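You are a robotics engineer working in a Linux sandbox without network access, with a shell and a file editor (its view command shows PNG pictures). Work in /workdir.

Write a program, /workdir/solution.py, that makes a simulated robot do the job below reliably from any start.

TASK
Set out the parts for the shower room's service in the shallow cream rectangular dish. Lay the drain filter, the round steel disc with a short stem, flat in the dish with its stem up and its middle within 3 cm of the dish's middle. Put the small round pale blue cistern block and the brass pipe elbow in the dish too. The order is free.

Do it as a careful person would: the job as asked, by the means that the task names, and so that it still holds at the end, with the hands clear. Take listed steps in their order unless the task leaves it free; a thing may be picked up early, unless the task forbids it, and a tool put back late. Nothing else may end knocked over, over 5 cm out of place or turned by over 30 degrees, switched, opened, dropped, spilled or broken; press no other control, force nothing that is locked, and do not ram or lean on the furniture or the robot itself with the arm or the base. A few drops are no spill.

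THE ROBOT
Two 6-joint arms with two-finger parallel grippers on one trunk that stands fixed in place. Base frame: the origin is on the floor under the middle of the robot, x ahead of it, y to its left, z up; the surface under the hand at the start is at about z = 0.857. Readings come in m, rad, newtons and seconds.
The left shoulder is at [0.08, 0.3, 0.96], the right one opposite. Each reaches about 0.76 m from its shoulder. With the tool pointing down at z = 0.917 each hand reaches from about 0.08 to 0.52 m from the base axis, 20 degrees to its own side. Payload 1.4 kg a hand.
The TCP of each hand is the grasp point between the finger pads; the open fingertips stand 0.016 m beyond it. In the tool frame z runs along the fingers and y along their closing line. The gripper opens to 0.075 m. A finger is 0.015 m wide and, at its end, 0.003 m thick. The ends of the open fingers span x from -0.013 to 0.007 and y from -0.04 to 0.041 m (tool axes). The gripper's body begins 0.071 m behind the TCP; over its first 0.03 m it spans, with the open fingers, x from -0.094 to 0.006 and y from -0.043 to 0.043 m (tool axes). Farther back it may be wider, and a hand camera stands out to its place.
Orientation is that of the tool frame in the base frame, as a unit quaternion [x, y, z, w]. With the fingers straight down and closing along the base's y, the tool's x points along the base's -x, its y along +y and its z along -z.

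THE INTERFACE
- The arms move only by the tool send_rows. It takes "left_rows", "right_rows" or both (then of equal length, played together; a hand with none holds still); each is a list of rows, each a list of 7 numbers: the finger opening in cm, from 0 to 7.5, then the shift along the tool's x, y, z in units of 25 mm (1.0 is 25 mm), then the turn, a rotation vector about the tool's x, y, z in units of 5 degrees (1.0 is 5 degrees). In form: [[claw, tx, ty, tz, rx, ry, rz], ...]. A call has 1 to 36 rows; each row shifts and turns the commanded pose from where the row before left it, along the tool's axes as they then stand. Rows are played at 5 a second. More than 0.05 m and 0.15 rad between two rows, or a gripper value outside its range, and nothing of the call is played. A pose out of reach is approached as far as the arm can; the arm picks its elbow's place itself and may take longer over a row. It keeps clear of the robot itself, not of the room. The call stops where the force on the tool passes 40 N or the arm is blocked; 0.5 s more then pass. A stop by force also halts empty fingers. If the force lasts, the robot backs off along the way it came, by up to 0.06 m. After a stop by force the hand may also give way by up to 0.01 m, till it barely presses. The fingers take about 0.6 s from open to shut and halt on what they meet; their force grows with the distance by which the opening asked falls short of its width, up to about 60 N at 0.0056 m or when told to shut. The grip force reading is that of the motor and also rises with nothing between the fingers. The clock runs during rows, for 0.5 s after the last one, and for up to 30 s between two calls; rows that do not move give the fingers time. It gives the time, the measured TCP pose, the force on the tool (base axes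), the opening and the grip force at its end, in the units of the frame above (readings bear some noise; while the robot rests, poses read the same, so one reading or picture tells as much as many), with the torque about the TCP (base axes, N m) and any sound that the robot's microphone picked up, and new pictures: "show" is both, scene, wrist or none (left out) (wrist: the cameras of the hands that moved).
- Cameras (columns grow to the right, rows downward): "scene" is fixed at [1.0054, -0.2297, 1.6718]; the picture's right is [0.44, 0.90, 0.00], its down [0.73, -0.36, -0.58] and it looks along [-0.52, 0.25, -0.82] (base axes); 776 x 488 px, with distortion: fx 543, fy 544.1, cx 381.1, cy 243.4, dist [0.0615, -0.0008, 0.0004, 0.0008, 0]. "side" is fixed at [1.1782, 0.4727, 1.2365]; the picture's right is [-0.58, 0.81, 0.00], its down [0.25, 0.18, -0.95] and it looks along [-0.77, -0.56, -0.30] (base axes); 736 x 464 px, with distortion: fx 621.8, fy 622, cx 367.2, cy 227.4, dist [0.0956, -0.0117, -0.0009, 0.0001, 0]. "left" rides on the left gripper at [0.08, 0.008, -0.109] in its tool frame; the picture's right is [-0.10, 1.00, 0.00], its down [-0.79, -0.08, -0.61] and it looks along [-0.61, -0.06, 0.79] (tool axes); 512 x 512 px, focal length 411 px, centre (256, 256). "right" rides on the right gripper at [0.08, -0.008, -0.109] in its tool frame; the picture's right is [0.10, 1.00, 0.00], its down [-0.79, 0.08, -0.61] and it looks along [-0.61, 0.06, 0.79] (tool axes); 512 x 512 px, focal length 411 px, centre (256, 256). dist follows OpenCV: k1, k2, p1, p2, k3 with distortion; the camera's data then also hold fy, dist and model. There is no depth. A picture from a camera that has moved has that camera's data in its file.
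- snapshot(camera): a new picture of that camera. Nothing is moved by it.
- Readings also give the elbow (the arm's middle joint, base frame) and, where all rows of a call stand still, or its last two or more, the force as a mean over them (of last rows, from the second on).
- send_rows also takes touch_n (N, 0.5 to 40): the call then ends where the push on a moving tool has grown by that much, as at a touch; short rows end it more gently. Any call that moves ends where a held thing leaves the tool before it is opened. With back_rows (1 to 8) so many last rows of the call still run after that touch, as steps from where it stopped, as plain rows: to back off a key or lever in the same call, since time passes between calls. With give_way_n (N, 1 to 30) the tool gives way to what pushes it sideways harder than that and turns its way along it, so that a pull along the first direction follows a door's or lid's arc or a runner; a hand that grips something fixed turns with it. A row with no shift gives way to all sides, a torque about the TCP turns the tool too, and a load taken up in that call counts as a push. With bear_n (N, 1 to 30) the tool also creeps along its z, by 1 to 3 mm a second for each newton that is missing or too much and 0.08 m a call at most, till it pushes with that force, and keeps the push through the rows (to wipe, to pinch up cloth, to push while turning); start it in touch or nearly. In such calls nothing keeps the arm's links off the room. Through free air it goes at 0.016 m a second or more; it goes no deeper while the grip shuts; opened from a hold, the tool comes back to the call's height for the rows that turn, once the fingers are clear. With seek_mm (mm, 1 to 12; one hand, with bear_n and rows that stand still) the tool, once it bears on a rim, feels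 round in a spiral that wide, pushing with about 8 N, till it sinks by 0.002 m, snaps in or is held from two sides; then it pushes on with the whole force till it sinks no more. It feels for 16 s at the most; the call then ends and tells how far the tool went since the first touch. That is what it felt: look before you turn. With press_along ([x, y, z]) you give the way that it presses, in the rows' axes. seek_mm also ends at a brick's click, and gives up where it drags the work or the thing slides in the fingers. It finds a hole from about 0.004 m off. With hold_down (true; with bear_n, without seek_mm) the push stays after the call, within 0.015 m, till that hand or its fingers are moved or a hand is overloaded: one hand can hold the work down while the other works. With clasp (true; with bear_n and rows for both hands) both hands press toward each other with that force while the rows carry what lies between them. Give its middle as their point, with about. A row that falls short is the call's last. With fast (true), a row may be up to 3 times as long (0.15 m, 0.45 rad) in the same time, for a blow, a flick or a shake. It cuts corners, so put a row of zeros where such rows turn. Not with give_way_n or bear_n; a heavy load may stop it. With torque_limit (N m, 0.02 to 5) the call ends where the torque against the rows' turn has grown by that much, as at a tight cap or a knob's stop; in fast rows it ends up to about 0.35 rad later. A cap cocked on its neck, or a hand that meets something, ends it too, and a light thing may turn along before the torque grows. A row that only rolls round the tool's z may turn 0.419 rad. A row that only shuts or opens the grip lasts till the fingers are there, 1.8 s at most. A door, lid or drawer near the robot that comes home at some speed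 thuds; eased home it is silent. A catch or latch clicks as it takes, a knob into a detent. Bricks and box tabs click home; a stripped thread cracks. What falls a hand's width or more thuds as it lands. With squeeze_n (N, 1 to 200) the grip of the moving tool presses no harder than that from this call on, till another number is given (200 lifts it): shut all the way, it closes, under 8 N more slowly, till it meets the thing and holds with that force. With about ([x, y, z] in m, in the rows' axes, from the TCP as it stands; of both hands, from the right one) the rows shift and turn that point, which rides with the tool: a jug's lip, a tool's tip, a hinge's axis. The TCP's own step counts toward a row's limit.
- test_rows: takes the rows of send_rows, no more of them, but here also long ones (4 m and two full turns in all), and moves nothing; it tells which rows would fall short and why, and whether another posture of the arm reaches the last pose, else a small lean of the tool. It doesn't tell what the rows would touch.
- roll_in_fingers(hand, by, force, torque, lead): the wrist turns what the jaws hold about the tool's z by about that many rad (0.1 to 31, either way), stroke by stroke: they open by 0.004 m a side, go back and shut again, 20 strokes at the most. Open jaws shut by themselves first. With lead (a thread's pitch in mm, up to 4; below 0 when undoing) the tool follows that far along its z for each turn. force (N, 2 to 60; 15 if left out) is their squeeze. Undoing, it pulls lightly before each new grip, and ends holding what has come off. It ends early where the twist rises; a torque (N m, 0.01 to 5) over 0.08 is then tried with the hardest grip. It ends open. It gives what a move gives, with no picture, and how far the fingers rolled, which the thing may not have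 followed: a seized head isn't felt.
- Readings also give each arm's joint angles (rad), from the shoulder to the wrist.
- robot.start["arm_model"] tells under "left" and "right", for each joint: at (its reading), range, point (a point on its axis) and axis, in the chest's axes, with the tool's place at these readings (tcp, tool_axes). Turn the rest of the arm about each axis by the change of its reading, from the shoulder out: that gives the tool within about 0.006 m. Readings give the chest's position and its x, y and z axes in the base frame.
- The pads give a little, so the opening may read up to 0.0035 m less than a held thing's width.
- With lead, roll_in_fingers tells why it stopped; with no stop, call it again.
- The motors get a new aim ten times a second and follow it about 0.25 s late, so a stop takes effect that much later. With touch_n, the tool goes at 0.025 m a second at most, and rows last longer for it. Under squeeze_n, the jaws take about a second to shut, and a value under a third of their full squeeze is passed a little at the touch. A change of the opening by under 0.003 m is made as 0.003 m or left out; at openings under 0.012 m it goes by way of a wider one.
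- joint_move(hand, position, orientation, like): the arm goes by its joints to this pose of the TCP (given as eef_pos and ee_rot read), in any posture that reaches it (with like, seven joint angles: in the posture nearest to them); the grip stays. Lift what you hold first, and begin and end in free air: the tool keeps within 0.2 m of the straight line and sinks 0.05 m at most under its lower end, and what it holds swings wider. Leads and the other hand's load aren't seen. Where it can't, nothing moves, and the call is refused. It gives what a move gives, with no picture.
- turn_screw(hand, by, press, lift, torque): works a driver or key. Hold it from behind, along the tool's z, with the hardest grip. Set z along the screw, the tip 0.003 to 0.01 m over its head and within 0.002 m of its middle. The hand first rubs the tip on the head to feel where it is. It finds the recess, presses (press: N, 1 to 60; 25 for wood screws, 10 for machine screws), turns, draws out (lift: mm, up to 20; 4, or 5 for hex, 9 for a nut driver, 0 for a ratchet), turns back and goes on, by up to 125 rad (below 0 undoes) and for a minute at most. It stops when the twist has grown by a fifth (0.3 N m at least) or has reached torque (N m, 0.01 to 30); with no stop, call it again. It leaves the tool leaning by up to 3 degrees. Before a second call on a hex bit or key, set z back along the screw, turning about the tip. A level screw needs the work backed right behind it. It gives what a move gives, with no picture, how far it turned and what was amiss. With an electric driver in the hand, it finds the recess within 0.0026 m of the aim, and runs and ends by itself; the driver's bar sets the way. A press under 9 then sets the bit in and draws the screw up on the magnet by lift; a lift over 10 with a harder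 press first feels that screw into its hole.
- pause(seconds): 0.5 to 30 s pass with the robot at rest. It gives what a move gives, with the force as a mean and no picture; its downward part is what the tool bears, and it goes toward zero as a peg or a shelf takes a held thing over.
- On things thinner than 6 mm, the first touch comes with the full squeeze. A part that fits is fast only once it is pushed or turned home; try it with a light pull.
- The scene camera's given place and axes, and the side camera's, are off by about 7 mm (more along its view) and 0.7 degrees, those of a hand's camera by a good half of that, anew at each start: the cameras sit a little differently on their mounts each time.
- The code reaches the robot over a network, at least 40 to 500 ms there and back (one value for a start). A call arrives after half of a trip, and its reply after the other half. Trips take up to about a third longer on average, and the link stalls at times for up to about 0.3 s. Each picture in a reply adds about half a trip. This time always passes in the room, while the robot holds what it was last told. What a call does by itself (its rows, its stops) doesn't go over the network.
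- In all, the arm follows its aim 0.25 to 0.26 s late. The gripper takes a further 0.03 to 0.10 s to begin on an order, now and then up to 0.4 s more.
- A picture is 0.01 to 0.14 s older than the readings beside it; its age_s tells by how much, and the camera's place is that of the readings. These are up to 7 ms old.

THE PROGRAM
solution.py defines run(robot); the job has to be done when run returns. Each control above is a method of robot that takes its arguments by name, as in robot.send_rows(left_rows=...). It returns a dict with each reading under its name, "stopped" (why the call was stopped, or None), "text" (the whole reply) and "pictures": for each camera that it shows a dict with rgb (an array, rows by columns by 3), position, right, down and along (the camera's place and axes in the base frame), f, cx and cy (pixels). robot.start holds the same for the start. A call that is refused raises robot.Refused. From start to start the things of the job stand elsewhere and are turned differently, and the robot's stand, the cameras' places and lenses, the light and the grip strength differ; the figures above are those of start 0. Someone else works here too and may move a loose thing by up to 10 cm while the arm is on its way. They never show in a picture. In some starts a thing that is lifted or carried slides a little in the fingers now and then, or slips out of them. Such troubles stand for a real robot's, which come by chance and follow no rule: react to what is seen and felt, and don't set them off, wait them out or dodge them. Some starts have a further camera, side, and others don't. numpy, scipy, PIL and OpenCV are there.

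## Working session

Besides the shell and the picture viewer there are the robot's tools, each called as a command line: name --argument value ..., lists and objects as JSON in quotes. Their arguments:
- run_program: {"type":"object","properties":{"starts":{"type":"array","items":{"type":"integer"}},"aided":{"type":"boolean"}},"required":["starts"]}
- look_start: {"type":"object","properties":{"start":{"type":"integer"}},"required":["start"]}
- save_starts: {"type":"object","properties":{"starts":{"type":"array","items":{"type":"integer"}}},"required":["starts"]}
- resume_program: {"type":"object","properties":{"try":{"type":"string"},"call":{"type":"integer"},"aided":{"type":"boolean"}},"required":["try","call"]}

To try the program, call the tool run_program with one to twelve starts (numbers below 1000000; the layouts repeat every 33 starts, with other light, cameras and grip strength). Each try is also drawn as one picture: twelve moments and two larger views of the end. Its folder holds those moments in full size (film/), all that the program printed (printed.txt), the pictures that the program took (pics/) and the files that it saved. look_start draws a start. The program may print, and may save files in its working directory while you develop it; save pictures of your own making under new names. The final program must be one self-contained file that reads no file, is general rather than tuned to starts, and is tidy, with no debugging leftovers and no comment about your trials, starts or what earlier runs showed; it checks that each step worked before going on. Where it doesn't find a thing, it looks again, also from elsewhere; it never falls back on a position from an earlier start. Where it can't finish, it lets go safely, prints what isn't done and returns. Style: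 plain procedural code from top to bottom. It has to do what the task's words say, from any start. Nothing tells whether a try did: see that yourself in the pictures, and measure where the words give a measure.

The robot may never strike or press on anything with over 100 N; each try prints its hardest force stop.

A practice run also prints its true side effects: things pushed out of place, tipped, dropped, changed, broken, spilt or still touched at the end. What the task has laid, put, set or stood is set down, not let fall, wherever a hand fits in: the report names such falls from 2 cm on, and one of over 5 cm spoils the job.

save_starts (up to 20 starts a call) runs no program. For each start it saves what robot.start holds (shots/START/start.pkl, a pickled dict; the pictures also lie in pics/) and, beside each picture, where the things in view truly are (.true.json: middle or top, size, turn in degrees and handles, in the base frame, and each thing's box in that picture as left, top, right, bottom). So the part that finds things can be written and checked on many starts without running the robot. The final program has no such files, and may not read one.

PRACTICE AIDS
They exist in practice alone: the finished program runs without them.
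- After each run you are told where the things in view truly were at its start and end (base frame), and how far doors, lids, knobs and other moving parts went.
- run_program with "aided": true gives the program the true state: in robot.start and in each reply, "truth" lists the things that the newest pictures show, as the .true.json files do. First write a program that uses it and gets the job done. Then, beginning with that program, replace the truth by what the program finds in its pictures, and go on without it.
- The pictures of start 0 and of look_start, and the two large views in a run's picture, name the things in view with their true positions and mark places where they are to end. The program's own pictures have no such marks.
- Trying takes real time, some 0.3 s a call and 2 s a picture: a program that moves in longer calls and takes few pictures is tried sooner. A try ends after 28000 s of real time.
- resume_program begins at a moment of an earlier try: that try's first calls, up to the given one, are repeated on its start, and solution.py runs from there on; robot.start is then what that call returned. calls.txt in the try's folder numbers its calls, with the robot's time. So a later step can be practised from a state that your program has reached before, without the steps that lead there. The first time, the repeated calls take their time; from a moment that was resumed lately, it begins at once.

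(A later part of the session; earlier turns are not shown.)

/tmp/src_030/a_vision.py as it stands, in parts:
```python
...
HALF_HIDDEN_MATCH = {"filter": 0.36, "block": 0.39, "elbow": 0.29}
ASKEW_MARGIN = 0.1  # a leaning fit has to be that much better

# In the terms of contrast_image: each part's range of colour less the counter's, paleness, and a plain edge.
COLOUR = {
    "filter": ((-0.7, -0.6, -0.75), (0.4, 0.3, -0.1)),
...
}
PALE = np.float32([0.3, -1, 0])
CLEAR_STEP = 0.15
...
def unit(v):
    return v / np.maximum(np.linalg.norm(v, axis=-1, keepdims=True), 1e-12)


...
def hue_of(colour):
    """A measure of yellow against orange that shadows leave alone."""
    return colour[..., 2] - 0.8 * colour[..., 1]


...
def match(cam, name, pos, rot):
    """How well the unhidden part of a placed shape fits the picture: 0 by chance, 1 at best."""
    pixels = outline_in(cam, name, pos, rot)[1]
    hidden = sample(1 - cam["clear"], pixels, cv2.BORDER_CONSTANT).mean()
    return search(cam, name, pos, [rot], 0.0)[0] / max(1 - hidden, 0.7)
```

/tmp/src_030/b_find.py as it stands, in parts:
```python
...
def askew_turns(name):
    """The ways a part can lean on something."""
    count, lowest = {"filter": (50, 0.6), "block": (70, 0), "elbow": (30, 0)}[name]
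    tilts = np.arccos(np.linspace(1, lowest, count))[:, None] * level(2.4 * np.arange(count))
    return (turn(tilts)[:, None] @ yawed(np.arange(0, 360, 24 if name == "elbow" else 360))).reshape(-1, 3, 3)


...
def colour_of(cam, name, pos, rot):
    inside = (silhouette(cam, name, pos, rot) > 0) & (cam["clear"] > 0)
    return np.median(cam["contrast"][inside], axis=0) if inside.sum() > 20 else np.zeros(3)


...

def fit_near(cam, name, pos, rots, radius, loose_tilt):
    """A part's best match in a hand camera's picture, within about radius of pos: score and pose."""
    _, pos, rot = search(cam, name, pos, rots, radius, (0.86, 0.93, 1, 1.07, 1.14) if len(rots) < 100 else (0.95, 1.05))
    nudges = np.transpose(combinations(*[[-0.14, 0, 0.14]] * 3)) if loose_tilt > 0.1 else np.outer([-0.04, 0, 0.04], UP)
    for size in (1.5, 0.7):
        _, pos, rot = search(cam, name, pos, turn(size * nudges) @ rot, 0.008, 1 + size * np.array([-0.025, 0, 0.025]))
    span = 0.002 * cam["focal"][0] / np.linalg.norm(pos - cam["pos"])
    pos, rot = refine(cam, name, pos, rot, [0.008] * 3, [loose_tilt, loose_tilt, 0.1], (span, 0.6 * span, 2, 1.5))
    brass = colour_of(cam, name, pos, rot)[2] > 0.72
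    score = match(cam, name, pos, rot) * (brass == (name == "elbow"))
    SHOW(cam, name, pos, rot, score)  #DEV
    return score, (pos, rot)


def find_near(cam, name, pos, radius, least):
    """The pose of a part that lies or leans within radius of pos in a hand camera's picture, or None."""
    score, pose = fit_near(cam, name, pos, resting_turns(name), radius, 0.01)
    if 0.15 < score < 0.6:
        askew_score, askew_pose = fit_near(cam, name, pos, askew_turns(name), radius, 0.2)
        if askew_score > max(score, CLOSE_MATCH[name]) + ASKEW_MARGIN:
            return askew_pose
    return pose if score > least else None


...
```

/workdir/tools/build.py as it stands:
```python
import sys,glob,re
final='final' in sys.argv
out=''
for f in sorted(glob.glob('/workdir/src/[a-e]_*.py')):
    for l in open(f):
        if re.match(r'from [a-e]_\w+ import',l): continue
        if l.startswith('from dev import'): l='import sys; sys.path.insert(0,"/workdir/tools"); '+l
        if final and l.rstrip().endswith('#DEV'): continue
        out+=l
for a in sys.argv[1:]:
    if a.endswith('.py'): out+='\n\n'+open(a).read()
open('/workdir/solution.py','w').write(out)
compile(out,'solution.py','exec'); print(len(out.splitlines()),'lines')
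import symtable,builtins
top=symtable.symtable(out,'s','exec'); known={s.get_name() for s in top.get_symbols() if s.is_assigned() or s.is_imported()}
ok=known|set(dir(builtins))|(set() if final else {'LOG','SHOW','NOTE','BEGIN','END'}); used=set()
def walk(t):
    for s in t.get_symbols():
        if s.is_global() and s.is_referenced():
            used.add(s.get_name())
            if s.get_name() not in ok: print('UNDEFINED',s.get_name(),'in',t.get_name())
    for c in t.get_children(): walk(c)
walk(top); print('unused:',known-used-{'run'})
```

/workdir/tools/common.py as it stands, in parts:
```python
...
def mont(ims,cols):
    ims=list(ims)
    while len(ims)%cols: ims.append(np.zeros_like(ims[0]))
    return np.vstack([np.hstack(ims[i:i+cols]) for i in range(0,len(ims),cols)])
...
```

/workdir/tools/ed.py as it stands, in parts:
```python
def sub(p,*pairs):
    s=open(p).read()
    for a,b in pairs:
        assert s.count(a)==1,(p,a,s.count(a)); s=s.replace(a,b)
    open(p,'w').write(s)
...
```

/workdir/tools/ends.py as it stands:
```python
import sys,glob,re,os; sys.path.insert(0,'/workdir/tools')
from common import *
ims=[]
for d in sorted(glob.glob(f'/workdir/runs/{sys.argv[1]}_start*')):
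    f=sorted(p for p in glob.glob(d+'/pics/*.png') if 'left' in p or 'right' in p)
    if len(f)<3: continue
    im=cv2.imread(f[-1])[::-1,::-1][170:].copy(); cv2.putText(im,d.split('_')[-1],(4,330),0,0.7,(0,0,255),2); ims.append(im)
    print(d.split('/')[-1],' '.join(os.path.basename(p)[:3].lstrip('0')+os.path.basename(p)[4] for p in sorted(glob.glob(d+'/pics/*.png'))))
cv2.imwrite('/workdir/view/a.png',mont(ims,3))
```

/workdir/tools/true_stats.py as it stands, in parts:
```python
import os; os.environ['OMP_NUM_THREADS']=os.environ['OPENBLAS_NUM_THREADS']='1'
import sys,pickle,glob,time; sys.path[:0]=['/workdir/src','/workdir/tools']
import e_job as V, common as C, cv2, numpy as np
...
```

View /workdir/view/a.png

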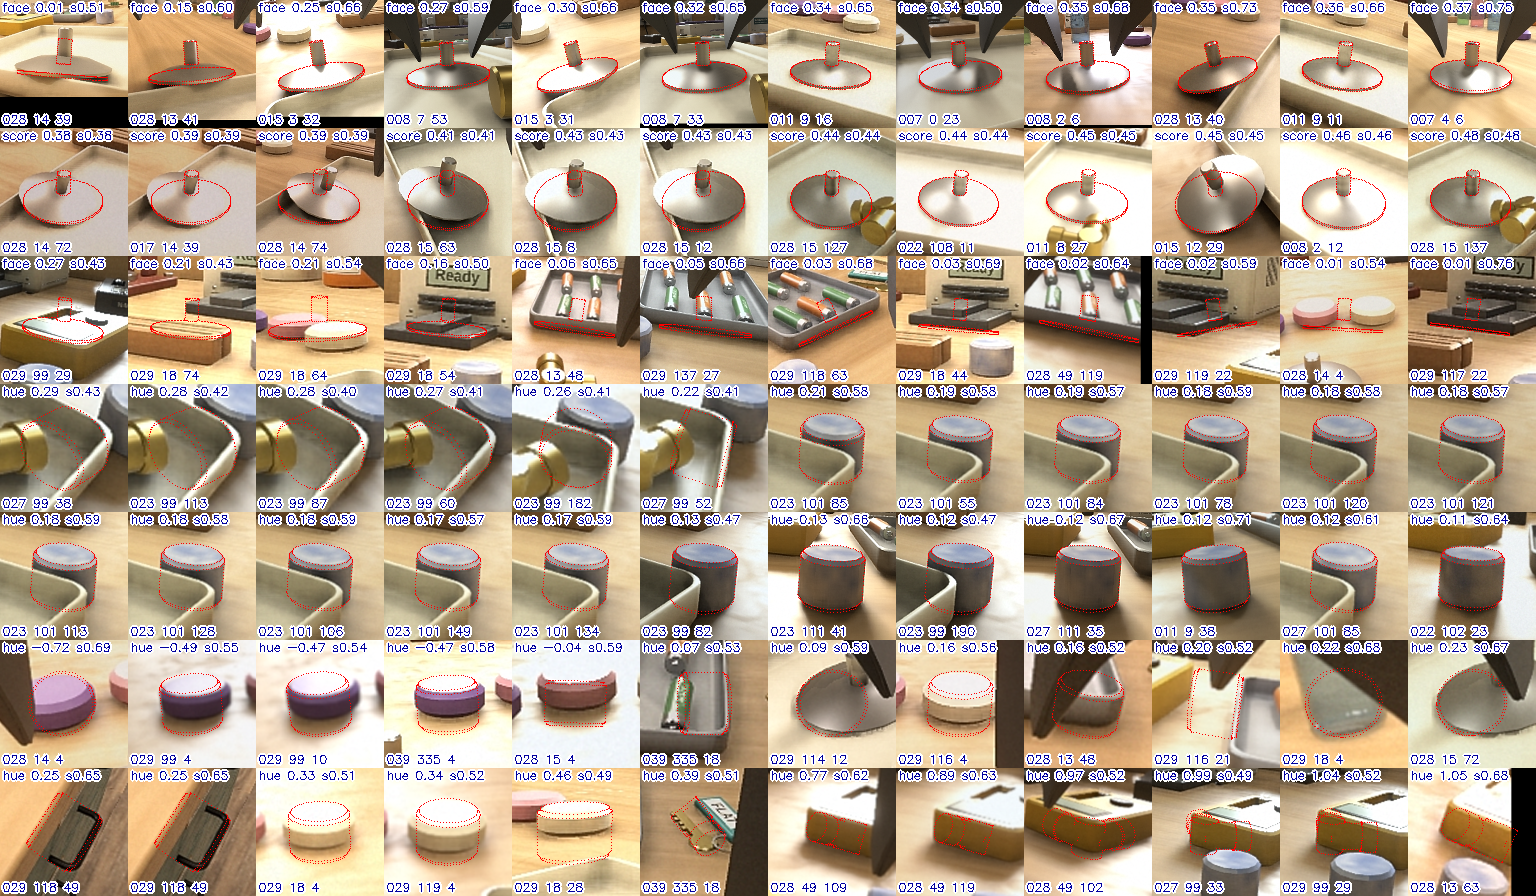

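```bash
cd /workdir && python3 - <<'EOF'
import sys
sys.path.insert(0, 'tools')
from ed import sub
sub('src/a_vision.py',
 ('''ASKEW_MARGIN = 0.1  # a leaning fit has to be that much better
''', '''ASKEW_MARGIN = 0.1  # a leaning fit has to be that much better
EDGE_ON = 0.23  # seen at a flatter angle than this, the filter would fit any straight edge
'''),
 ('''# In the terms of contrast_image: each part's range of colour less the counter's, paleness, and a plain edge.
COLOUR = {''', '''# In the terms of contrast_image: each part's range of colour less the counter's, its range of hue from close by,
# the least yellow of brass, paleness, and a plain edge.
COLOUR = {'''),
 ('''PALE = np.float32''', '''HUE = {"filter": (-0.1, 0.35), "block": (-0.28, 0.28), "elbow": (0.4, 1.03)}
BRASS = 0.72
PALE = np.float32'''))
sub('src/b_find.py',
 ('''def fit_near(cam, name, pos, rots, radius, loose_tilt):''',
  '''def shows_its_shape(cam, name, pos, rot):
    return name != "filter" or rot[:, 2] @ unit(cam["pos"] - pos) > EDGE_ON


def has_its_colour(cam, name, pos, rot):
    colour = colour_of(cam, name, pos, rot)
    return HUE[name][0] < hue_of(colour) < HUE[name][1] and (colour[2] > BRASS) == (name == "elbow")


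def fit_near(cam, name, pos, rots, radius, loose_tilt):'''),
 ('''    brass = colour_of(cam, name, pos, rot)[2] > 0.72
    score = match(cam, name, pos, rot) * (brass == (name == "elbow"))
''', '''    credible = shows_its_shape(cam, name, pos, rot) and has_its_colour(cam, name, pos, rot)
    score = match(cam, name, pos, rot) if credible else 0.0
'''),
 ('''    if 0.15 < score < 0.6:
        askew_score, askew_pose = fit_near(cam, name, pos, askew_turns(name), radius, 0.2)
''', '''    if 0.15 < score < 0.6:
        turns = [rot for rot in askew_turns(name) if shows_its_shape(cam, name, pos, rot)]
        askew_score, askew_pose = fit_near(cam, name, pos, turns, radius, 0.2)
'''))
EOF
cp /tmp/false.pkl /tmp/false_old.pkl; timeout 560 python3 tools/test_false.py | tail -2; pkill -f test_false
```

```text
480 [[245, 4, 356], [217, 9, 111], [125, 10, 350]]
535 [[262, 4, 389], [235, 9, 122], [145, 10, 383]]
```

```bash
cd /workdir && python3 tools/show_false.py | grep -E "^[a-z]|score|edge|dz"
```

```text
filter
  score  [0.38 0.5  0.65 0.83 0.9 ] [0.43 0.43 0.46 0.55 0.57]
  edge   [0.61 0.73 0.83 0.92 0.97] [0.69 0.69 0.7  0.79 0.8 ]
  dz     [-0.02 -0.    0.    0.01  0.02] [-0.01 -0.01  0.    0.01  0.01]
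elbow
  score  [0.32 0.49 0.66 0.76 0.8 ] [0.39 0.39 0.48 0.6  0.6 ]
  edge   [0.59 0.75 0.92 0.94 0.94] [0.63 0.63 0.7  0.79 0.79]
  dz     [-0.03 -0.01  0.    0.01  0.02] [-0.   -0.    0.01  0.02  0.02]
block
  score  [0.41 0.45 0.69 0.82 0.84] [0.49 0.5  0.51 0.64 0.67]
  edge   [0.65 0.7  0.87 0.92 0.94] [0.68 0.69 0.79 0.93 0.95]
  dz     [-0.03 -0.01  0.    0.01  0.02] [-0.02 -0.02  0.01  0.02  0.02]
```

View /workdir/view/a.png

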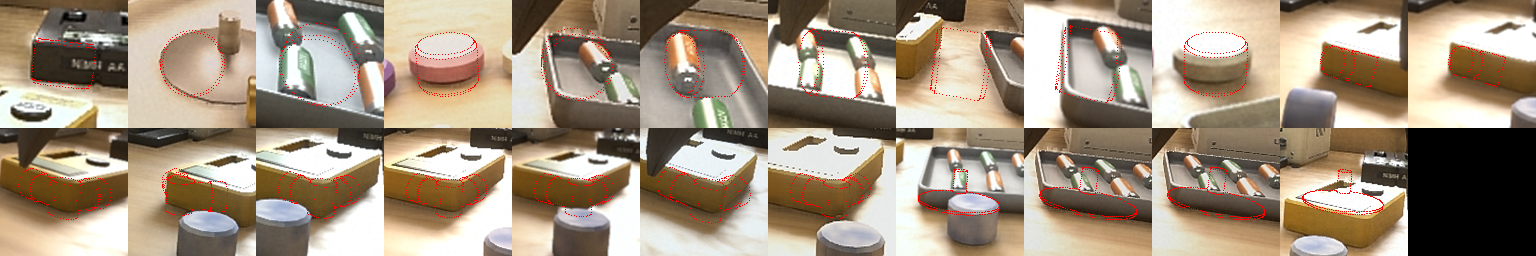

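```bash
cd /workdir && python3 tools/build.py final && cp solution.py tools/final_040.txt && diff tools/final_038.txt solution.py; awk 'length>120' solution.py | wc -l
```

```text
1367 lines
unused: set()
77a78
> EDGE_ON = 0.23  # seen at a flatter angle than this, the filter would fit any straight edge
79c80,81
< # In the terms of contrast_image: each part's range of colour less the counter's, paleness, and a plain edge.
---
> # In the terms of contrast_image: each part's range of colour less the counter's, its range of hue from close by,
> # the least yellow of brass, paleness, and a plain edge.
84a87,88
> HUE = {"filter": (-0.1, 0.35), "block": (-0.28, 0.28), "elbow": (0.4, 1.03)}
> BRASS = 0.72
556a561,569
> def shows_its_shape(cam, name, pos, rot):
>     return name != "filter" or rot[:, 2] @ unit(cam["pos"] - pos) > EDGE_ON
> 
> 
> def has_its_colour(cam, name, pos, rot):
>     colour = colour_of(cam, name, pos, rot)
>     return HUE[name][0] < hue_of(colour) < HUE[name][1] and (colour[2] > BRASS) == (name == "elbow")
> 
> 
565,566c578,579
<     brass = colour_of(cam, name, pos, rot)[2] > 0.72
<     score = match(cam, name, pos, rot) * (brass == (name == "elbow"))
---
>     credible = shows_its_shape(cam, name, pos, rot) and has_its_colour(cam, name, pos, rot)
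>     score = match(cam, name, pos, rot) if credible else 0.0
574c587,588
<         askew_score, askew_pose = fit_near(cam, name, pos, askew_turns(name), radius, 0.2)
---
>         turns = [rot for rot in askew_turns(name) if shows_its_shape(cam, name, pos, rot)]
>         askew_score, askew_pose = fit_near(cam, name, pos, turns, radius, 0.2)
0
```

run_program --starts '[341,342,343,344,345,346,347,348,349,350,351]'

```text
start 341: the program ran to its end; ended at 248 s after 109 calls; force stops 0; side effects: none; picture: runs/040_start341/film.png
truly, at the start (base frame, m): drain hair trap middle [0.102, 0.677, 0.874], turned -71.0 degrees; cream welcome tray top [0.352, 0.495, 0.864], turned 66.0 degrees; cistern block middle [0.583, 0.465, 0.871], turned -139.0 degrees; cream welcome tray middle [0.352, 0.495, 0.869], turned 66.0 degrees; brass elbow middle [0.612, 0.359, 0.87], turned 91.0 degrees; rechargeable cell middle [0.701, 0.443, 0.87], turned -42.0 degrees; rechargeable cell middle [0.725, 0.422, 0.87], turned -42.0 degrees; cell tester middle [0.656, 0.558, 0.872], turned -51.0 degrees; card stand middle [0.499, 0.651, 0.87], turned 140.0 degrees; rechargeable cell middle [0.753, 0.398, 0.87], turned -44.0 degrees; cell test key middle [0.677, 0.554, 0.888], slid to -0.0 (shut 0.0, open 0.003); cell tray middle [0.75, 0.452, 0.868], turned -40.0 degrees; rechargeable cell middle [0.748, 0.505, 0.87], turned -36.0 degrees; plain soap round middle [0.375, 0.705, 0.868], turned 140.0 degrees; rechargeable cell middle [0.776, 0.481, 0.87], turned -38.0 degrees; rechargeable cell middle [0.802, 0.459, 0.87], turned -44.0 degrees
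truly, at the end (base frame, m): drain hair trap middle [0.351, 0.494, 0.878], turned -108.0 degrees; cream welcome tray top [0.352, 0.495, 0.864], turned 66.0 degrees; cistern block middle [0.299, 0.439, 0.875], turned -126.0 degrees; cream welcome tray middle [0.352, 0.495, 0.869], turned 66.0 degrees; brass elbow middle [0.408, 0.551, 0.874], turned 113.0 degrees; spare soaps drawer middle [0.373, 0.532, 0.683], slid to 0.0 (shut 0.0, open 0.304); rechargeable cell middle [0.701, 0.443, 0.87], turned -42.0 degrees; card stand middle [0.499, 0.651, 0.87], turned 140.0 degrees; rechargeable cell middle [0.725, 0.422, 0.87], turned -42.0 degrees; cell tester middle [0.656, 0.558, 0.872], turned -51.0 degrees
truly, parts that move: cell test key slides from 0 (shut) to 3 (open) mm: -0 at the start, -0 to -0 on the way, -0 at the end; spare soaps drawer slides from 0 (shut) to 304 (open) mm: 0 at the start, 0 to 0 on the way, 0 at the end

start 342: the program ran to its end; ended at 195 s after 81 calls; force stops 0; side effects: none; picture: runs/040_start342/film.png
truly, at the start (base frame, m): drain hair trap middle [0.58, 0.268, 0.884], turned 13.0 degrees; cream welcome tray top [0.602, 0.111, 0.873], turned -171.0 degrees; cistern block middle [0.728, -0.198, 0.881], turned -178.0 degrees; cream welcome tray middle [0.602, 0.111, 0.879], turned -171.0 degrees; brass elbow middle [0.562, -0.233, 0.88], turned -87.0 degrees; sewing things drawer middle [0.639, -0.535, 0.693], slid to 0.0 (shut 0.0, open 0.304); rechargeable cell middle [0.792, -0.337, 0.88], turned -96.0 degrees; rechargeable cell middle [0.793, -0.3, 0.88], turned -94.0 degrees; rechargeable cell middle [0.795, -0.268, 0.88], turned -94.0 degrees; plain soap round middle [0.807, 0.27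, 0.878], turned 87.0 degrees; spare soaps drawer middle [0.664, 0.046, 0.693], slid to 0.0 (shut 0.0, open 0.304); plain soap round middle [0.802, 0.15, 0.878], turned 87.0 degrees; plain soap round middle [0.82, 0.21, 0.878], turned 87.0 degrees; cell tray middle [0.832, -0.301, 0.878], turned -93.0 degrees; flat key middle [0.813, -0.418, 0.872], turned 107.0 degrees; wind-up torch middle [0.582, -0.712, 0.891], turned -73.0 degrees
truly, at the end (base frame, m): drain hair trap middle [0.604, 0.118, 0.888], turned -2.0 degrees; cream welcome tray top [0.602, 0.111, 0.873], turned -171.0 degrees; cistern block middle [0.533, 0.139, 0.885], turned -125.0 degrees; cream welcome tray middle [0.602, 0.111, 0.879], turned -171.0 degrees; brass elbow middle [0.53, 0.083, 0.884], turned -58.0 degrees
truly, parts that move: sewing things drawer slides from 0 (shut) to 304 (open) mm: 0 at the start, 0 to 0 on the way, 0 at the end; spare soaps drawer slides from 0 (shut) to 304 (open) mm: 0 at the start, 0 to 0 on the way, 0 at the end; cell test key slides from 0 (shut) to 3 (open) mm: -0 at the start, -0 to -0 on the way, -0 at the end; door keys drawer slides from 0 (shut) to 304 (open) mm: 0 at the start, 0 to 0 on the way, 0 at the end

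start 343: the program ran to its end; ended at 241 s after 87 calls; force stops 0; side effects: none; picture: runs/040_start343/film.png
truly, at the start (base frame, m): drain hair trap middle [0.601, 0.287, 0.868], turned 16.0 degrees; cream welcome tray top [0.57, -0.027, 0.857], turned 176.0 degrees; cistern block middle [0.72, -0.182, 0.865], turned 112.0 degrees; cream welcome tray middle [0.57, -0.027, 0.863], turned 176.0 degrees; brass elbow middle [0.644, -0.311, 0.864], turned 94.0 degrees; rechargeable cell middle [0.768, -0.341, 0.864], turned -97.0 degrees; rechargeable cell middle [0.771, -0.309, 0.864], turned -97.0 degrees; rechargeable cell middle [0.764, -0.378, 0.864], turned -99.0 degrees; sewing things drawer middle [0.602, -0.569, 0.677], slid to 0.0 (shut 0.0, open 0.304); cell tray middle [0.807, -0.344, 0.862], turned -95.0 degrees; plain soap round middle [0.809, 0.228, 0.862], turned 85.0 degrees; flat key middle [0.781, -0.46, 0.856], turned 105.0 degrees; spare soaps drawer middle [0.655, 0.011, 0.677], slid to 0.0 (shut 0.0, open 0.304); plain soap round middle [0.818, 0.167, 0.862], turned 85.0 degrees; plain soap round middle [0.798, 0.108, 0.862], turned 85.0 degrees
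truly, at the end (base frame, m): drain hair trap middle [0.568, -0.027, 0.872], turned -15.0 degrees; cream welcome tray top [0.57, -0.027, 0.857], turned 176.0 degrees; cistern block middle [0.499, -0.039, 0.869], turned 111.0 degrees; cream welcome tray middle [0.57, -0.027, 0.863], turned 176.0 degrees; brass elbow middle [0.649, -0.01, 0.868], turned 113.0 degrees
truly, parts that move: sewing things drawer slides from 0 (shut) to 304 (open) mm: 0 at the start, 0 to 0 on the way, 0 at the end; spare soaps drawer slides from 0 (shut) to 304 (open) mm: 0 at the start, 0 to 0 on the way, 0 at the end; spare cells drawer slides from 0 (shut) to 304 (open) mm: 0 at the start, 0 to 0 on the way, 0 at the end; cell test key slides from 0 (shut) to 3 (open) mm: -0 at the start, -0 to -0 on the way, -0 at the end; door keys drawer slides from 0 (shut) to 304 (open) mm: 0 at the start, 0 to 0 on the way, 0 at the end

start 344: the program ran to its end; ended at 208 s after 91 calls; force stops 0; side effects: none; picture: runs/040_start344/film.png
truly, at the start (base frame, m): drain hair trap middle [0.671, 0.244, 0.867], turned 22.0 degrees; cream welcome tray top [0.656, -0.029, 0.856], turned -1.0 degrees; cistern block middle [0.717, -0.229, 0.864], turned 121.0 degrees; cream welcome tray middle [0.656, -0.029, 0.862], turned -1.0 degrees; brass elbow middle [0.636, -0.304, 0.863], turned 141.0 degrees; plain soap round middle [0.779, 0.285, 0.861], turned 91.0 degrees; rechargeable cell middle [0.795, -0.285, 0.863], turned -91.0 degrees; rechargeable cell middle [0.796, -0.322, 0.863], turned -93.0 degrees; rechargeable cell middle [0.795, -0.253, 0.863], turned -91.0 degrees; sewing things drawer middle [0.654, -0.528, 0.676], slid to 0.0 (shut 0.0,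 open 0.304); plain soap round middle [0.794, 0.225, 0.861], turned 91.0 degrees; plain soap round middle [0.78, 0.165, 0.861], turned 91.0 degrees; spare soaps drawer middle [0.648, 0.054, 0.676], slid to 0.0 (shut 0.0, open 0.304); cell tray middle [0.834, -0.284, 0.861], turned -89.0 degrees; travel bottle middle [0.828, 0.396, 0.9], turned 91.0 degrees; flat key middle [0.821, -0.402, 0.855], turned 111.0 degrees
truly, at the end (base frame, m): drain hair trap middle [0.655, -0.023, 0.871], turned -9.0 degrees; cream welcome tray top [0.656, -0.029, 0.856], turned -1.0 degrees; cistern block middle [0.582, 0.013, 0.868], turned -162.0 degrees; cream welcome tray middle [0.656, -0.029, 0.862], turned -1.0 degrees; brass elbow middle [0.584, -0.058, 0.867], turned 174.0 degrees
truly, parts that move: sewing things drawer slides from 0 (shut) to 304 (open) mm: 0 at the start, 0 to 0 on the way, 0 at the end; spare soaps drawer slides from 0 (shut) to 304 (open) mm: 0 at the start, 0 to 0 on the way, 0 at the end; cell test key slides from 0 (shut) to 3 (open) mm: -0 at the start, -0 to -0 on the way, -0 at the end

start 345: the program ran to its end; ended at 164 s after 84 calls; force stops 0; side effects: none; picture: runs/040_start345/film.png
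truly, at the start (base frame, m): drain hair trap middle [0.646, 0.197, 0.871], turned 43.0 degrees; cream welcome tray top [0.575, 0.03, 0.86], turned 174.0 degrees; cistern block middle [0.707, -0.283, 0.868], turned 29.0 degrees; cream welcome tray middle [0.575, 0.03, 0.866], turned 174.0 degrees; brass elbow middle [0.555, -0.106, 0.867], turned -55.0 degrees; rechargeable cell middle [0.782, -0.353, 0.867], turned -97.0 degrees; rechargeable cell middle [0.785, -0.321, 0.867], turned -97.0 degrees; rechargeable cell middle [0.779, -0.389, 0.867], turned -99.0 degrees; sewing things drawer middle [0.616, -0.58, 0.68], slid to 0.0 (shut 0.0, open 0.304); cell tray middle [0.821, -0.356, 0.865], turned -95.0 degrees; plain soap round middle [0.825, 0.216, 0.865], turned 85.0 degrees; flat key middle [0.795, -0.472, 0.859], turned 105.0 degrees
truly, at the end (base frame, m): drain hair trap middle [0.564, 0.027, 0.875], turned 25.0 degrees; cream welcome tray top [0.575, 0.03, 0.86], turned 174.0 degrees; cistern block middle [0.51, 0.052, 0.872], turned 37.0 degrees; cream welcome tray middle [0.575, 0.03, 0.866], turned 174.0 degrees; brass elbow middle [0.646, 0.0, 0.871], turned -66.0 degrees
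truly, parts that move: sewing things drawer slides from 0 (shut) to 304 (open) mm: 0 at the start, 0 to 0 on the way, 0 at the end; spare soaps drawer slides from 0 (shut) to 304 (open) mm: 0 at the start, 0 to 0 on the way, 0 at the end; cell test key slides from 0 (shut) to 3 (open) mm: -0 at the start, -0 to -0 on the way, -0 at the end; door keys drawer slides from 0 (shut) to 304 (open) mm: 0 at the start, 0 to 0 on the way, 0 at the end

start 346: the program ran to its end; ended at 192 s after 78 calls; force stops 0; side effects: none; picture: runs/040_start346/film.png
truly, at the start (base frame, m): drain hair trap middle [0.545, 0.311, 0.885], turned -179.0 degrees; cream welcome tray top [0.623, 0.082, 0.874], turned 84.0 degrees; cistern block middle [0.711, -0.123, 0.882], turned -77.0 degrees; cream welcome tray middle [0.623, 0.082, 0.88], turned 84.0 degrees; brass elbow middle [0.629, -0.093, 0.881], turned -146.0 degrees; sewing things drawer middle [0.648, -0.463, 0.694], slid to 0.0 (shut 0.0, open 0.304); rechargeable cell middle [0.789, -0.256, 0.881], turned -93.0 degrees; wind-up torch middle [0.601, -0.642, 0.892], turned -69.0 degrees; rechargeable cell middle [0.789, -0.219, 0.881], turned -91.0 degrees; spare cells drawer middle [0.634, 0.701, 0.694], slid to 0.0 (shut 0.0, open 0.304); rechargeable cell middle [0.789, -0.187, 0.881], turned -91.0 degrees; torch crank middle [0.659, -0.62, 0.926], turned to -0.0 degrees (shut -1000000.0, open 1000000.0); flat key middle [0.815, -0.336, 0.873], turned 111.0 degrees; cell tray middle [0.828, -0.219, 0.879], turned -89.0 degrees; bamboo toothbrush middle [0.84, -0.408, 0.878], turned 87.0 degrees
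truly, at the end (base frame, m): drain hair trap middle [0.624, 0.087, 0.889], turned 159.0 degrees; cream welcome tray top [0.623, 0.082, 0.874], turned 84.0 degrees; cistern block middle [0.652, 0.009, 0.886], turned -75.0 degrees; cream welcome tray middle [0.623, 0.082, 0.88], turned 84.0 degrees; brass elbow middle [0.591, 0.011, 0.885], turned -179.0 degrees
truly, parts that move: sewing things drawer slides from 0 (shut) to 304 (open) mm: 0 at the start, 0 to 0 on the way, 0 at the end; spare cells drawer slides from 0 (shut) to 304 (open) mm: 0 at the start, 0 to 0 on the way, 0 at the end; torch crank turns from -1e+06 (shut) to 1e+06 (open) degrees: -0 at the start, -0 to -0 on the way, -0 at the end; spare soaps drawer slides from 0 (shut) to 304 (open) mm: 0 at the start, 0 to 0 on the way, 0 at the end; cell test key slides from 0 (shut) to 3 (open) mm: -0 at the start, -0 to -0 on the way, -0 at the end

start 347: the program ran to its end; ended at 204 s after 84 calls; force stops 0; side effects: none; picture: runs/040_start347/film.png
truly, at the start (base frame, m): drain hair trap middle [0.615, 0.292, 0.876], turned 108.0 degrees; cream welcome tray top [0.6, 0.087, 0.866], turned -150.0 degrees; cistern block middle [0.721, -0.154, 0.873], turned -57.0 degrees; cream welcome tray middle [0.6, 0.087, 0.871], turned -150.0 degrees; brass elbow middle [0.617, -0.275, 0.872], turned 58.0 degrees; sewing things drawer middle [0.602, -0.497, 0.686], slid to 0.0 (shut 0.0, open 0.304); rechargeable cell middle [0.768, -0.31, 0.872], turned -100.0 degrees; rechargeable cell middle [0.773, -0.273, 0.872], turned -98.0 degrees; rechargeable cell middle [0.776, -0.242, 0.872], turned -98.0 degrees; spare soaps drawer middle [0.668, 0.081, 0.686], slid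 to 0.0 (shut 0.0, open 0.304); cell tray middle [0.811, -0.277, 0.87], turned -96.0 degrees; bamboo toothbrush middle [0.8, -0.467, 0.869], turned 80.0 degrees; plain soap round middle [0.826, 0.295, 0.87], turned 84.0 degrees; plain soap round middle [0.813, 0.175, 0.87], turned 84.0 degrees; plain soap round middle [0.834, 0.233, 0.87], turned 84.0 degrees; comb middle [0.783, -0.526, 0.863], turned 92.0 degrees
truly, at the end (base frame, m): drain hair trap middle [0.594, 0.076, 0.88], turned 87.0 degrees; cream welcome tray top [0.6, 0.087, 0.866], turned -150.0 degrees; cistern block middle [0.549, 0.016, 0.877], turned -48.0 degrees; cream welcome tray middle [0.6, 0.087, 0.871], turned -150.0 degrees; brass elbow middle [0.522, 0.073, 0.876], turned 115.0 degrees
truly, parts that move: sewing things drawer slides from 0 (shut) to 304 (open) mm: 0 at the start, 0 to 0 on the way, 0 at the end; spare soaps drawer slides from 0 (shut) to 304 (open) mm: 0 at the start, 0 to 0 on the way, 0 at the end; cell test key slides from 0 (shut) to 3 (open) mm: -0 at the start, -0 to -0 on the way, -0 at the end; door keys drawer slides from 0 (shut) to 304 (open) mm: 0 at the start, 0 to 0 on the way, 0 at the end

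start 348: the program ran to its end; ended at 386 s after 153 calls; force stops 0; side effects: none; picture: runs/040_start348/film.png
truly, at the start (base frame, m): drain hair trap middle [0.654, 0.281, 0.873], turned -145.0 degrees; cream welcome tray top [0.603, 0.062, 0.863], turned -9.0 degrees; cistern block middle [0.788, -0.029, 0.87], turned 21.0 degrees; cream welcome tray middle [0.603, 0.062, 0.868], turned -9.0 degrees; brass elbow middle [0.615, -0.131, 0.869], turned 168.0 degrees; spare soaps drawer middle [0.69, 0.115, 0.683], slid to 0.0 (shut 0.0, open 0.304); sewing things drawer middle [0.718, -0.466, 0.683], slid to 0.0 (shut 0.0, open 0.304); plain soap round middle [0.812, 0.352, 0.867], turned 93.0 degrees; plain soap round middle [0.818, 0.232, 0.867], turned 93.0 degrees; plain soap round middle [0.83, 0.292, 0.867], turned 93.0 degrees; torch switch middle [0.646, -0.66, 0.903], slid to -0.0 (shut 0.0, open 0.003); wind-up torch middle [0.677, -0.647, 0.881], turned -67.0 degrees
truly, at the end (base frame, m): drain hair trap middle [0.599, 0.063, 0.877], turned -158.0 degrees; cream welcome tray top [0.603, 0.062, 0.863], turned -9.0 degrees; cistern block middle [0.53, 0.037, 0.874], turned 45.0 degrees; cream welcome tray middle [0.603, 0.062, 0.868], turned -9.0 degrees; brass elbow middle [0.535, 0.103, 0.873], turned -161.0 degrees
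truly, parts that move: spare soaps drawer slides from 0 (shut) to 304 (open) mm: 0 at the start, 0 to 0 on the way, 0 at the end; sewing things drawer slides from 0 (shut) to 304 (open) mm: 0 at the start, 0 to 0 on the way, 0 at the end; torch switch slides from 0 (shut) to 3 (open) mm: -0 at the start, -0 to -0 on the way, -0 at the end; cell test key slides from 0 (shut) to 3 (open) mm: -0 at the start, -0 to -0 on the way, -0 at the end; door keys drawer slides from 0 (shut) to 304 (open) mm: 0 at the start, 0 to 0 on the way, 0 at the end

start 349: the program ran to its end; ended at 194 s after 90 calls; force stops 0; side effects: none; picture: runs/040_start349/film.png
truly, at the start (base frame, m): drain hair trap middle [0.186, 0.603, 0.883], turned -145.0 degrees; cream welcome tray top [0.411, 0.576, 0.873], turned 140.0 degrees; cistern block middle [0.606, 0.459, 0.88], turned -167.0 degrees; cream welcome tray middle [0.411, 0.576, 0.878], turned 140.0 degrees; brass elbow middle [0.457, 0.329, 0.879], turned 16.0 degrees; plain soap round middle [0.29, 0.821, 0.877], turned 140.0 degrees; plain soap round middle [0.346, 0.794, 0.877], turned 140.0 degrees; travel bottle cap middle [0.238, 0.93, 0.961], turned 140.0 degrees; travel bottle middle [0.238, 0.93, 0.917], turned 140.0 degrees; plain soap round middle [0.382, 0.744, 0.877], turned 140.0 degrees; travel bottle cap middle [0.185, 0.975, 0.961], turned 140.0 degrees; travel bottle middle [0.185, 0.975, 0.917], turned 140.0 degrees; travel bottle cap middle [0.131, 1.02, 0.961], turned 140.0 degrees; travel bottle middle [0.131, 1.02, 0.917], turned 140.0 degrees; card stand middle [0.507, 0.69, 0.879], turned 140.0 degrees
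truly, at the end (base frame, m): drain hair trap middle [0.409, 0.577, 0.887], turned -175.0 degrees; cream welcome tray top [0.411, 0.576, 0.873], turned 140.0 degrees; cistern block middle [0.382, 0.645, 0.884], turned -126.0 degrees; cream welcome tray middle [0.411, 0.576, 0.878], turned 140.0 degrees; brass elbow middle [0.479, 0.555, 0.883], turned 42.0 degrees; plain soap round middle [0.29, 0.821, 0.877], turned 140.0 degrees; plain soap round middle [0.346, 0.794, 0.877], turned 140.0 degrees; plain soap round middle [0.382, 0.744, 0.877], turned 140.0 degrees; travel bottle cap middle [0.238, 0.93, 0.961], turned 140.0 degrees; travel bottle middle [0.238, 0.93, 0.917], turned 140.0 degrees; travel bottle cap middle [0.185, 0.975, 0.961], turned 140.0 degrees; travel bottle middle [0.185, 0.975, 0.917], turned 140.0 degrees
truly, parts that move: cell test key slides from 0 (shut) to 3 (open) mm: -0 at the start, -0 to -0 on the way, -0 at the end

start 350: the program ran to its end; ended at 322 s after 115 calls; force stops 0; side effects: none; picture: runs/040_start350/film.png
truly, at the start (base frame, m): drain hair trap middle [0.539, 0.282, 0.881], turned 90.0 degrees; cream welcome tray top [0.596, 0.091, 0.87], turned -99.0 degrees; cistern block middle [0.732, -0.125, 0.878], turned 68.0 degrees; cream welcome tray middle [0.596, 0.091, 0.876], turned -99.0 degrees; brass elbow middle [0.617, -0.186, 0.877], turned -29.0 degrees; sewing things drawer middle [0.654, -0.5, 0.69], slid to 0.0 (shut 0.0, open 0.304); rechargeable cell middle [0.797, -0.295, 0.877], turned -94.0 degrees; spare cells drawer middle [0.651, 0.664, 0.69], slid to 0.0 (shut 0.0, open 0.304); rechargeable cell middle [0.797, -0.258, 0.877], turned -92.0 degrees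; rechargeable cell middle [0.797, -0.226, 0.877], turned -91.0 degrees; alarm test key middle [0.599, 0.848, 0.902], slid to -0.0 (shut 0.0, open 0.003); wind-up torch middle [0.605, -0.679, 0.888], turned -70.0 degrees; smoke alarm middle [0.614, 0.862, 0.883], turned -100.0 degrees; flat key middle [0.822, -0.375, 0.869], turned 110.0 degrees; cell tray middle [0.836, -0.258, 0.875], turned -90.0 degrees; torch crank middle [0.663, -0.658, 0.922], turned to -0.0 degrees (shut -1000000.0, open 1000000.0)
truly, at the end (base frame, m): drain hair trap middle [0.601, 0.094, 0.885], turned 68.0 degrees; cream welcome tray top [0.596, 0.091, 0.87], turned -99.0 degrees; cistern block middle [0.621, 0.031, 0.882], turned 94.0 degrees; cream welcome tray middle [0.596, 0.091, 0.876], turned -99.0 degrees; brass elbow middle [0.567, 0.023, 0.881], turned 53.0 degrees
truly, parts that move: sewing things drawer slides from 0 (shut) to 304 (open) mm: 0 at the start, 0 to 0 on the way, 0 at the end; spare cells drawer slides from 0 (shut) to 304 (open) mm: 0 at the start, 0 to 0 on the way, 0 at the end; alarm test key slides from 0 (shut) to 3 (open) mm: -0 at the start, -0 to -0 on the way, -0 at the end; torch crank turns from -1e+06 (shut) to 1e+06 (open) degrees: -0 at the start, -0 to -0 on the way, -0 at the end; spare soaps drawer slides from 0 (shut) to 304 (open) mm: 0 at the start, 0 to 0 on the way, 0 at the end; cell test key slides from 0 (shut) to 3 (open) mm: -0 at the start, -0 to -0 on the way, -0 at the end; door keys drawer slides from 0 (shut) to 304 (open) mm: 0 at the start, 0 to 0 on the way, 0 at the end

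start 351: the program ran to its end; ended at 211 s after 96 calls; force stops 0; side effects: none; picture: runs/040_start351/film.png
truly, at the start (base frame, m): drain hair trap middle [0.674, 0.329, 0.875], turned 1.0 degrees; cream welcome tray top [0.597, 0.001, 0.865], turned 12.0 degrees; cistern block middle [0.75, -0.257, 0.872], turned -64.0 degrees; cream welcome tray middle [0.597, 0.001, 0.87], turned 12.0 degrees; brass elbow middle [0.523, -0.221, 0.871], turned 77.0 degrees; plain soap round middle [0.802, 0.291, 0.869], turned 91.0 degrees; sewing things drawer middle [0.687, -0.524, 0.685], slid to 0.0 (shut 0.0, open 0.304); spare soaps drawer middle [0.674, 0.058, 0.684], slid to 0.0 (shut 0.0, open 0.304); plain soap round middle [0.819, 0.231, 0.869], turned 91.0 degrees; plain soap round middle [0.805, 0.171, 0.869], turned 91.0 degrees; rechargeable cell middle [0.826, -0.279, 0.871], turned -91.0 degrees; rechargeable cell middle [0.826, -0.316, 0.871], turned -93.0 degrees; rechargeable cell middle [0.825, -0.247, 0.871], turned -90.0 degrees
truly, at the end (base frame, m): drain hair trap middle [0.601, 0.01, 0.879], turned -35.0 degrees; cream welcome tray top [0.597, 0.001, 0.865], turned 12.0 degrees; cistern block middle [0.665, 0.009, 0.876], turned -22.0 degrees; cream welcome tray middle [0.597, 0.001, 0.87], turned 12.0 degrees; brass elbow middle [0.532, -0.017, 0.875], turned 117.0 degrees
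truly, parts that move: sewing things drawer slides from 0 (shut) to 304 (open) mm: 0 at the start, 0 to 0 on the way, 0 at the end; spare soaps drawer slides from 0 (shut) to 304 (open) mm: 0 at the start, 0 to 0 on the way, 0 at the end; cell test key slides from 0 (shut) to 3 (open) mm: -0 at the start, -0 to -0 on the way, -0 at the end; door keys drawer slides from 0 (shut) to 304 (open) mm: 0 at the start, 0 to 0 on the way, 0 at the end
```

```bash
cd /workdir && cmp solution.py tools/final_040.txt && python3 tools/ends.py 040; cat runs/040_*/printed.txt; ls runs | tail -2
```

```text
040_start341 l r s s 6s 9l 10s 13l 15l 28s 31l 32s 35l 37l 41s 44l 45s 47l 50l 59s 68l 69s 71s 74l 75s 77l 80l 89s 98l 99s 101s 103l 104s 106l 109l 118s 128l 129s
040_start342 l r s s 6s 9l 10s 12l 15l 25s 35l 36s 39s 42r 43s 46r 49r 60s 68r 69s 72s 75r 76s 79r 81r 93s 101r 102s
040_start343 l r s s 6s 9l 10s 13l 15l 26s 36l 37s 40s 43r 44s 47r 50r 60s 69r 70s 73s 75r 77s 80r 82r 96s 106r 107s
040_start344 l r s s 6s 9l 10s 12l 15l 19s 22l 23s 25l 28l 40s 48l 49s 52s 55r 56s 58r 61r 71s 81r 82s 85s 88r 89s 92r 94r 102s 110r 111s
040_start345 l r s s 6s 9l 10s 12l 15l 26s 35l 36s 39s 42r 43s 45r 48r 58s 67r 68s 71s 74r 75s 78r 80r 91s 100r 101s
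040_start346 l r s s 6s 9l 10s 12l 15l 24s 32l 33s 36s 39r 40s 42r 45r 53s 61r 62s 65s 68r 69s 72r 74r 85s 92r 93s
040_start347 l r s s 6s 9l 10s 12l 15l 25s 34l 35s 38s 41r 42s 45r 48r 59s 69r 70s 73s 76r 77s 80r 82r 95s 105r 106s
040_start348 l r s s 6s 9l 10s 13l 15l 19s 22l 23s 26l 28l 42s 56l 57s 60s 63r 64s 66r 69r 79s 87r 88s 91s 94r 95s 97r 100r 113s 115r 116s 118r 121r 134s 136r 137s 139r 142r 155s 157r 158s 160r 162r 171s 179r 180s
040_start349 l r s s 5s 8l 9s 11l 14l 18s 21l 22s 24l 27l 36s 46l 47s 50s 53l 54s 57l 59l 69s 78l 79s 82s 84l 85s 88l 90l 101s 110l 111s
040_start350 l r s s 6s 9l 10s 12l 15l 19s 22l 23s 26l 28l 40s 50l 51s 54s 57r 58s 60r 63r 74s 77r 78s 80r 83r 92s 99r 100s 102s 105r 106s 108r 110r 125s 135r 136s
040_start351 l r s s 6s 9l 10s 13l 15l 19s 22l 23s 26l 28l 39s 50l 51s 54s 57r 58s 60r 63r 74s 83r 84s 87s 89r 90s 92r 95r 107s 116r 117s
040_start350
040_start351
```

View /workdir/view/a.png

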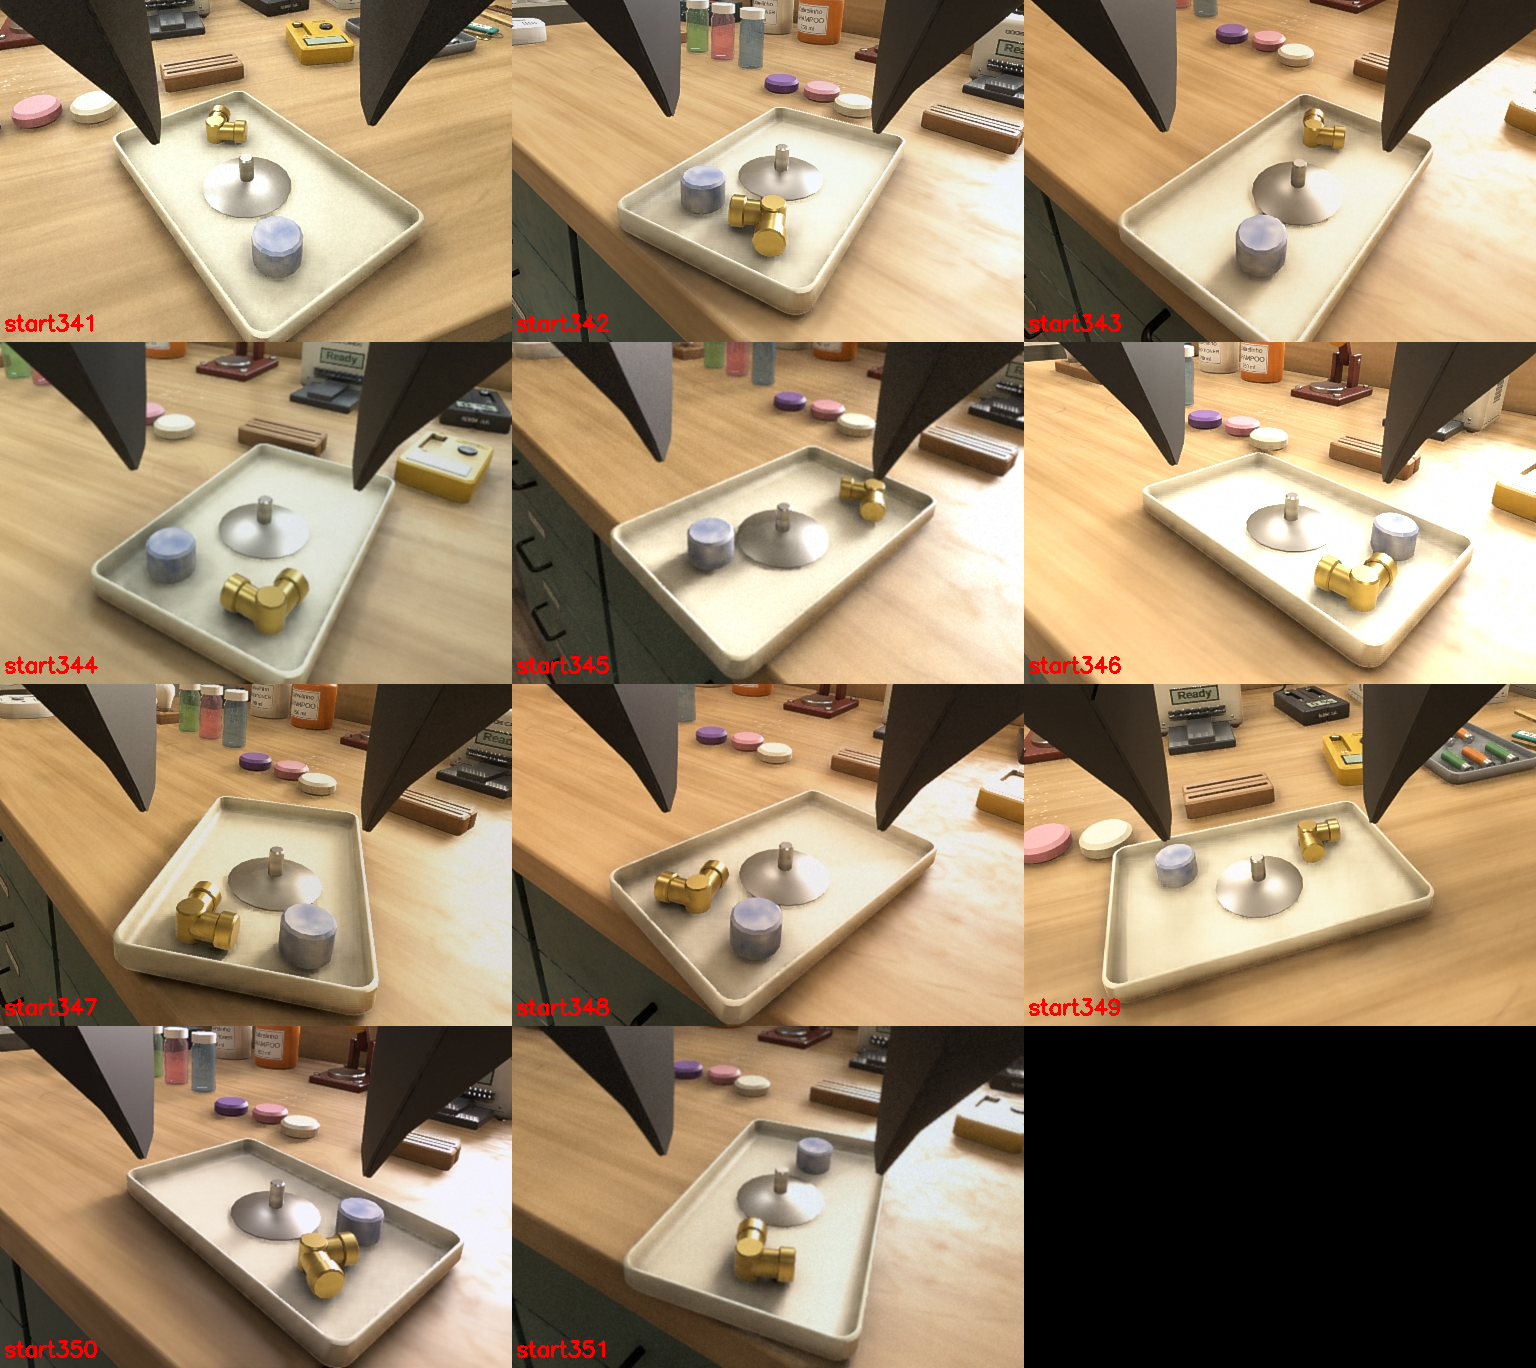

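```bash
cd /workdir && cat > tools/seq2.py <<'EOF'
import sys,glob,os; sys.path.insert(0,'/workdir/tools')
from common import *
ims=[]
for a in sys.argv[2:]:
    s,ks=a.split(':')
    for k in ks.split(','):
        p=glob.glob(f'/workdir/runs/{sys.argv[1]}_start{s}/pics/{int(k):03d}_*.png')[0]
        im=cv2.imread(p)
        im=cv2.resize(im[88:488,180:580] if 'scene' in p or 'side' in p else im[::-1,::-1],(250,250),interpolation=cv2.INTER_AREA)
        cv2.putText(im,f'{s}:{k}',(4,244),0,0.5,(0,0,255),2); ims.append(im)
cv2.imwrite('/workdir/view/a.png',mont(ims,6))
EOF
python3 tools/seq2.py 040 344:12,15 348:13,15 349:11,14 350:12,15 351:13,15 350:63,80 341:13,15,35,37,47,50 348:97,100,118,139,160,162
```

```text
(no output)
```

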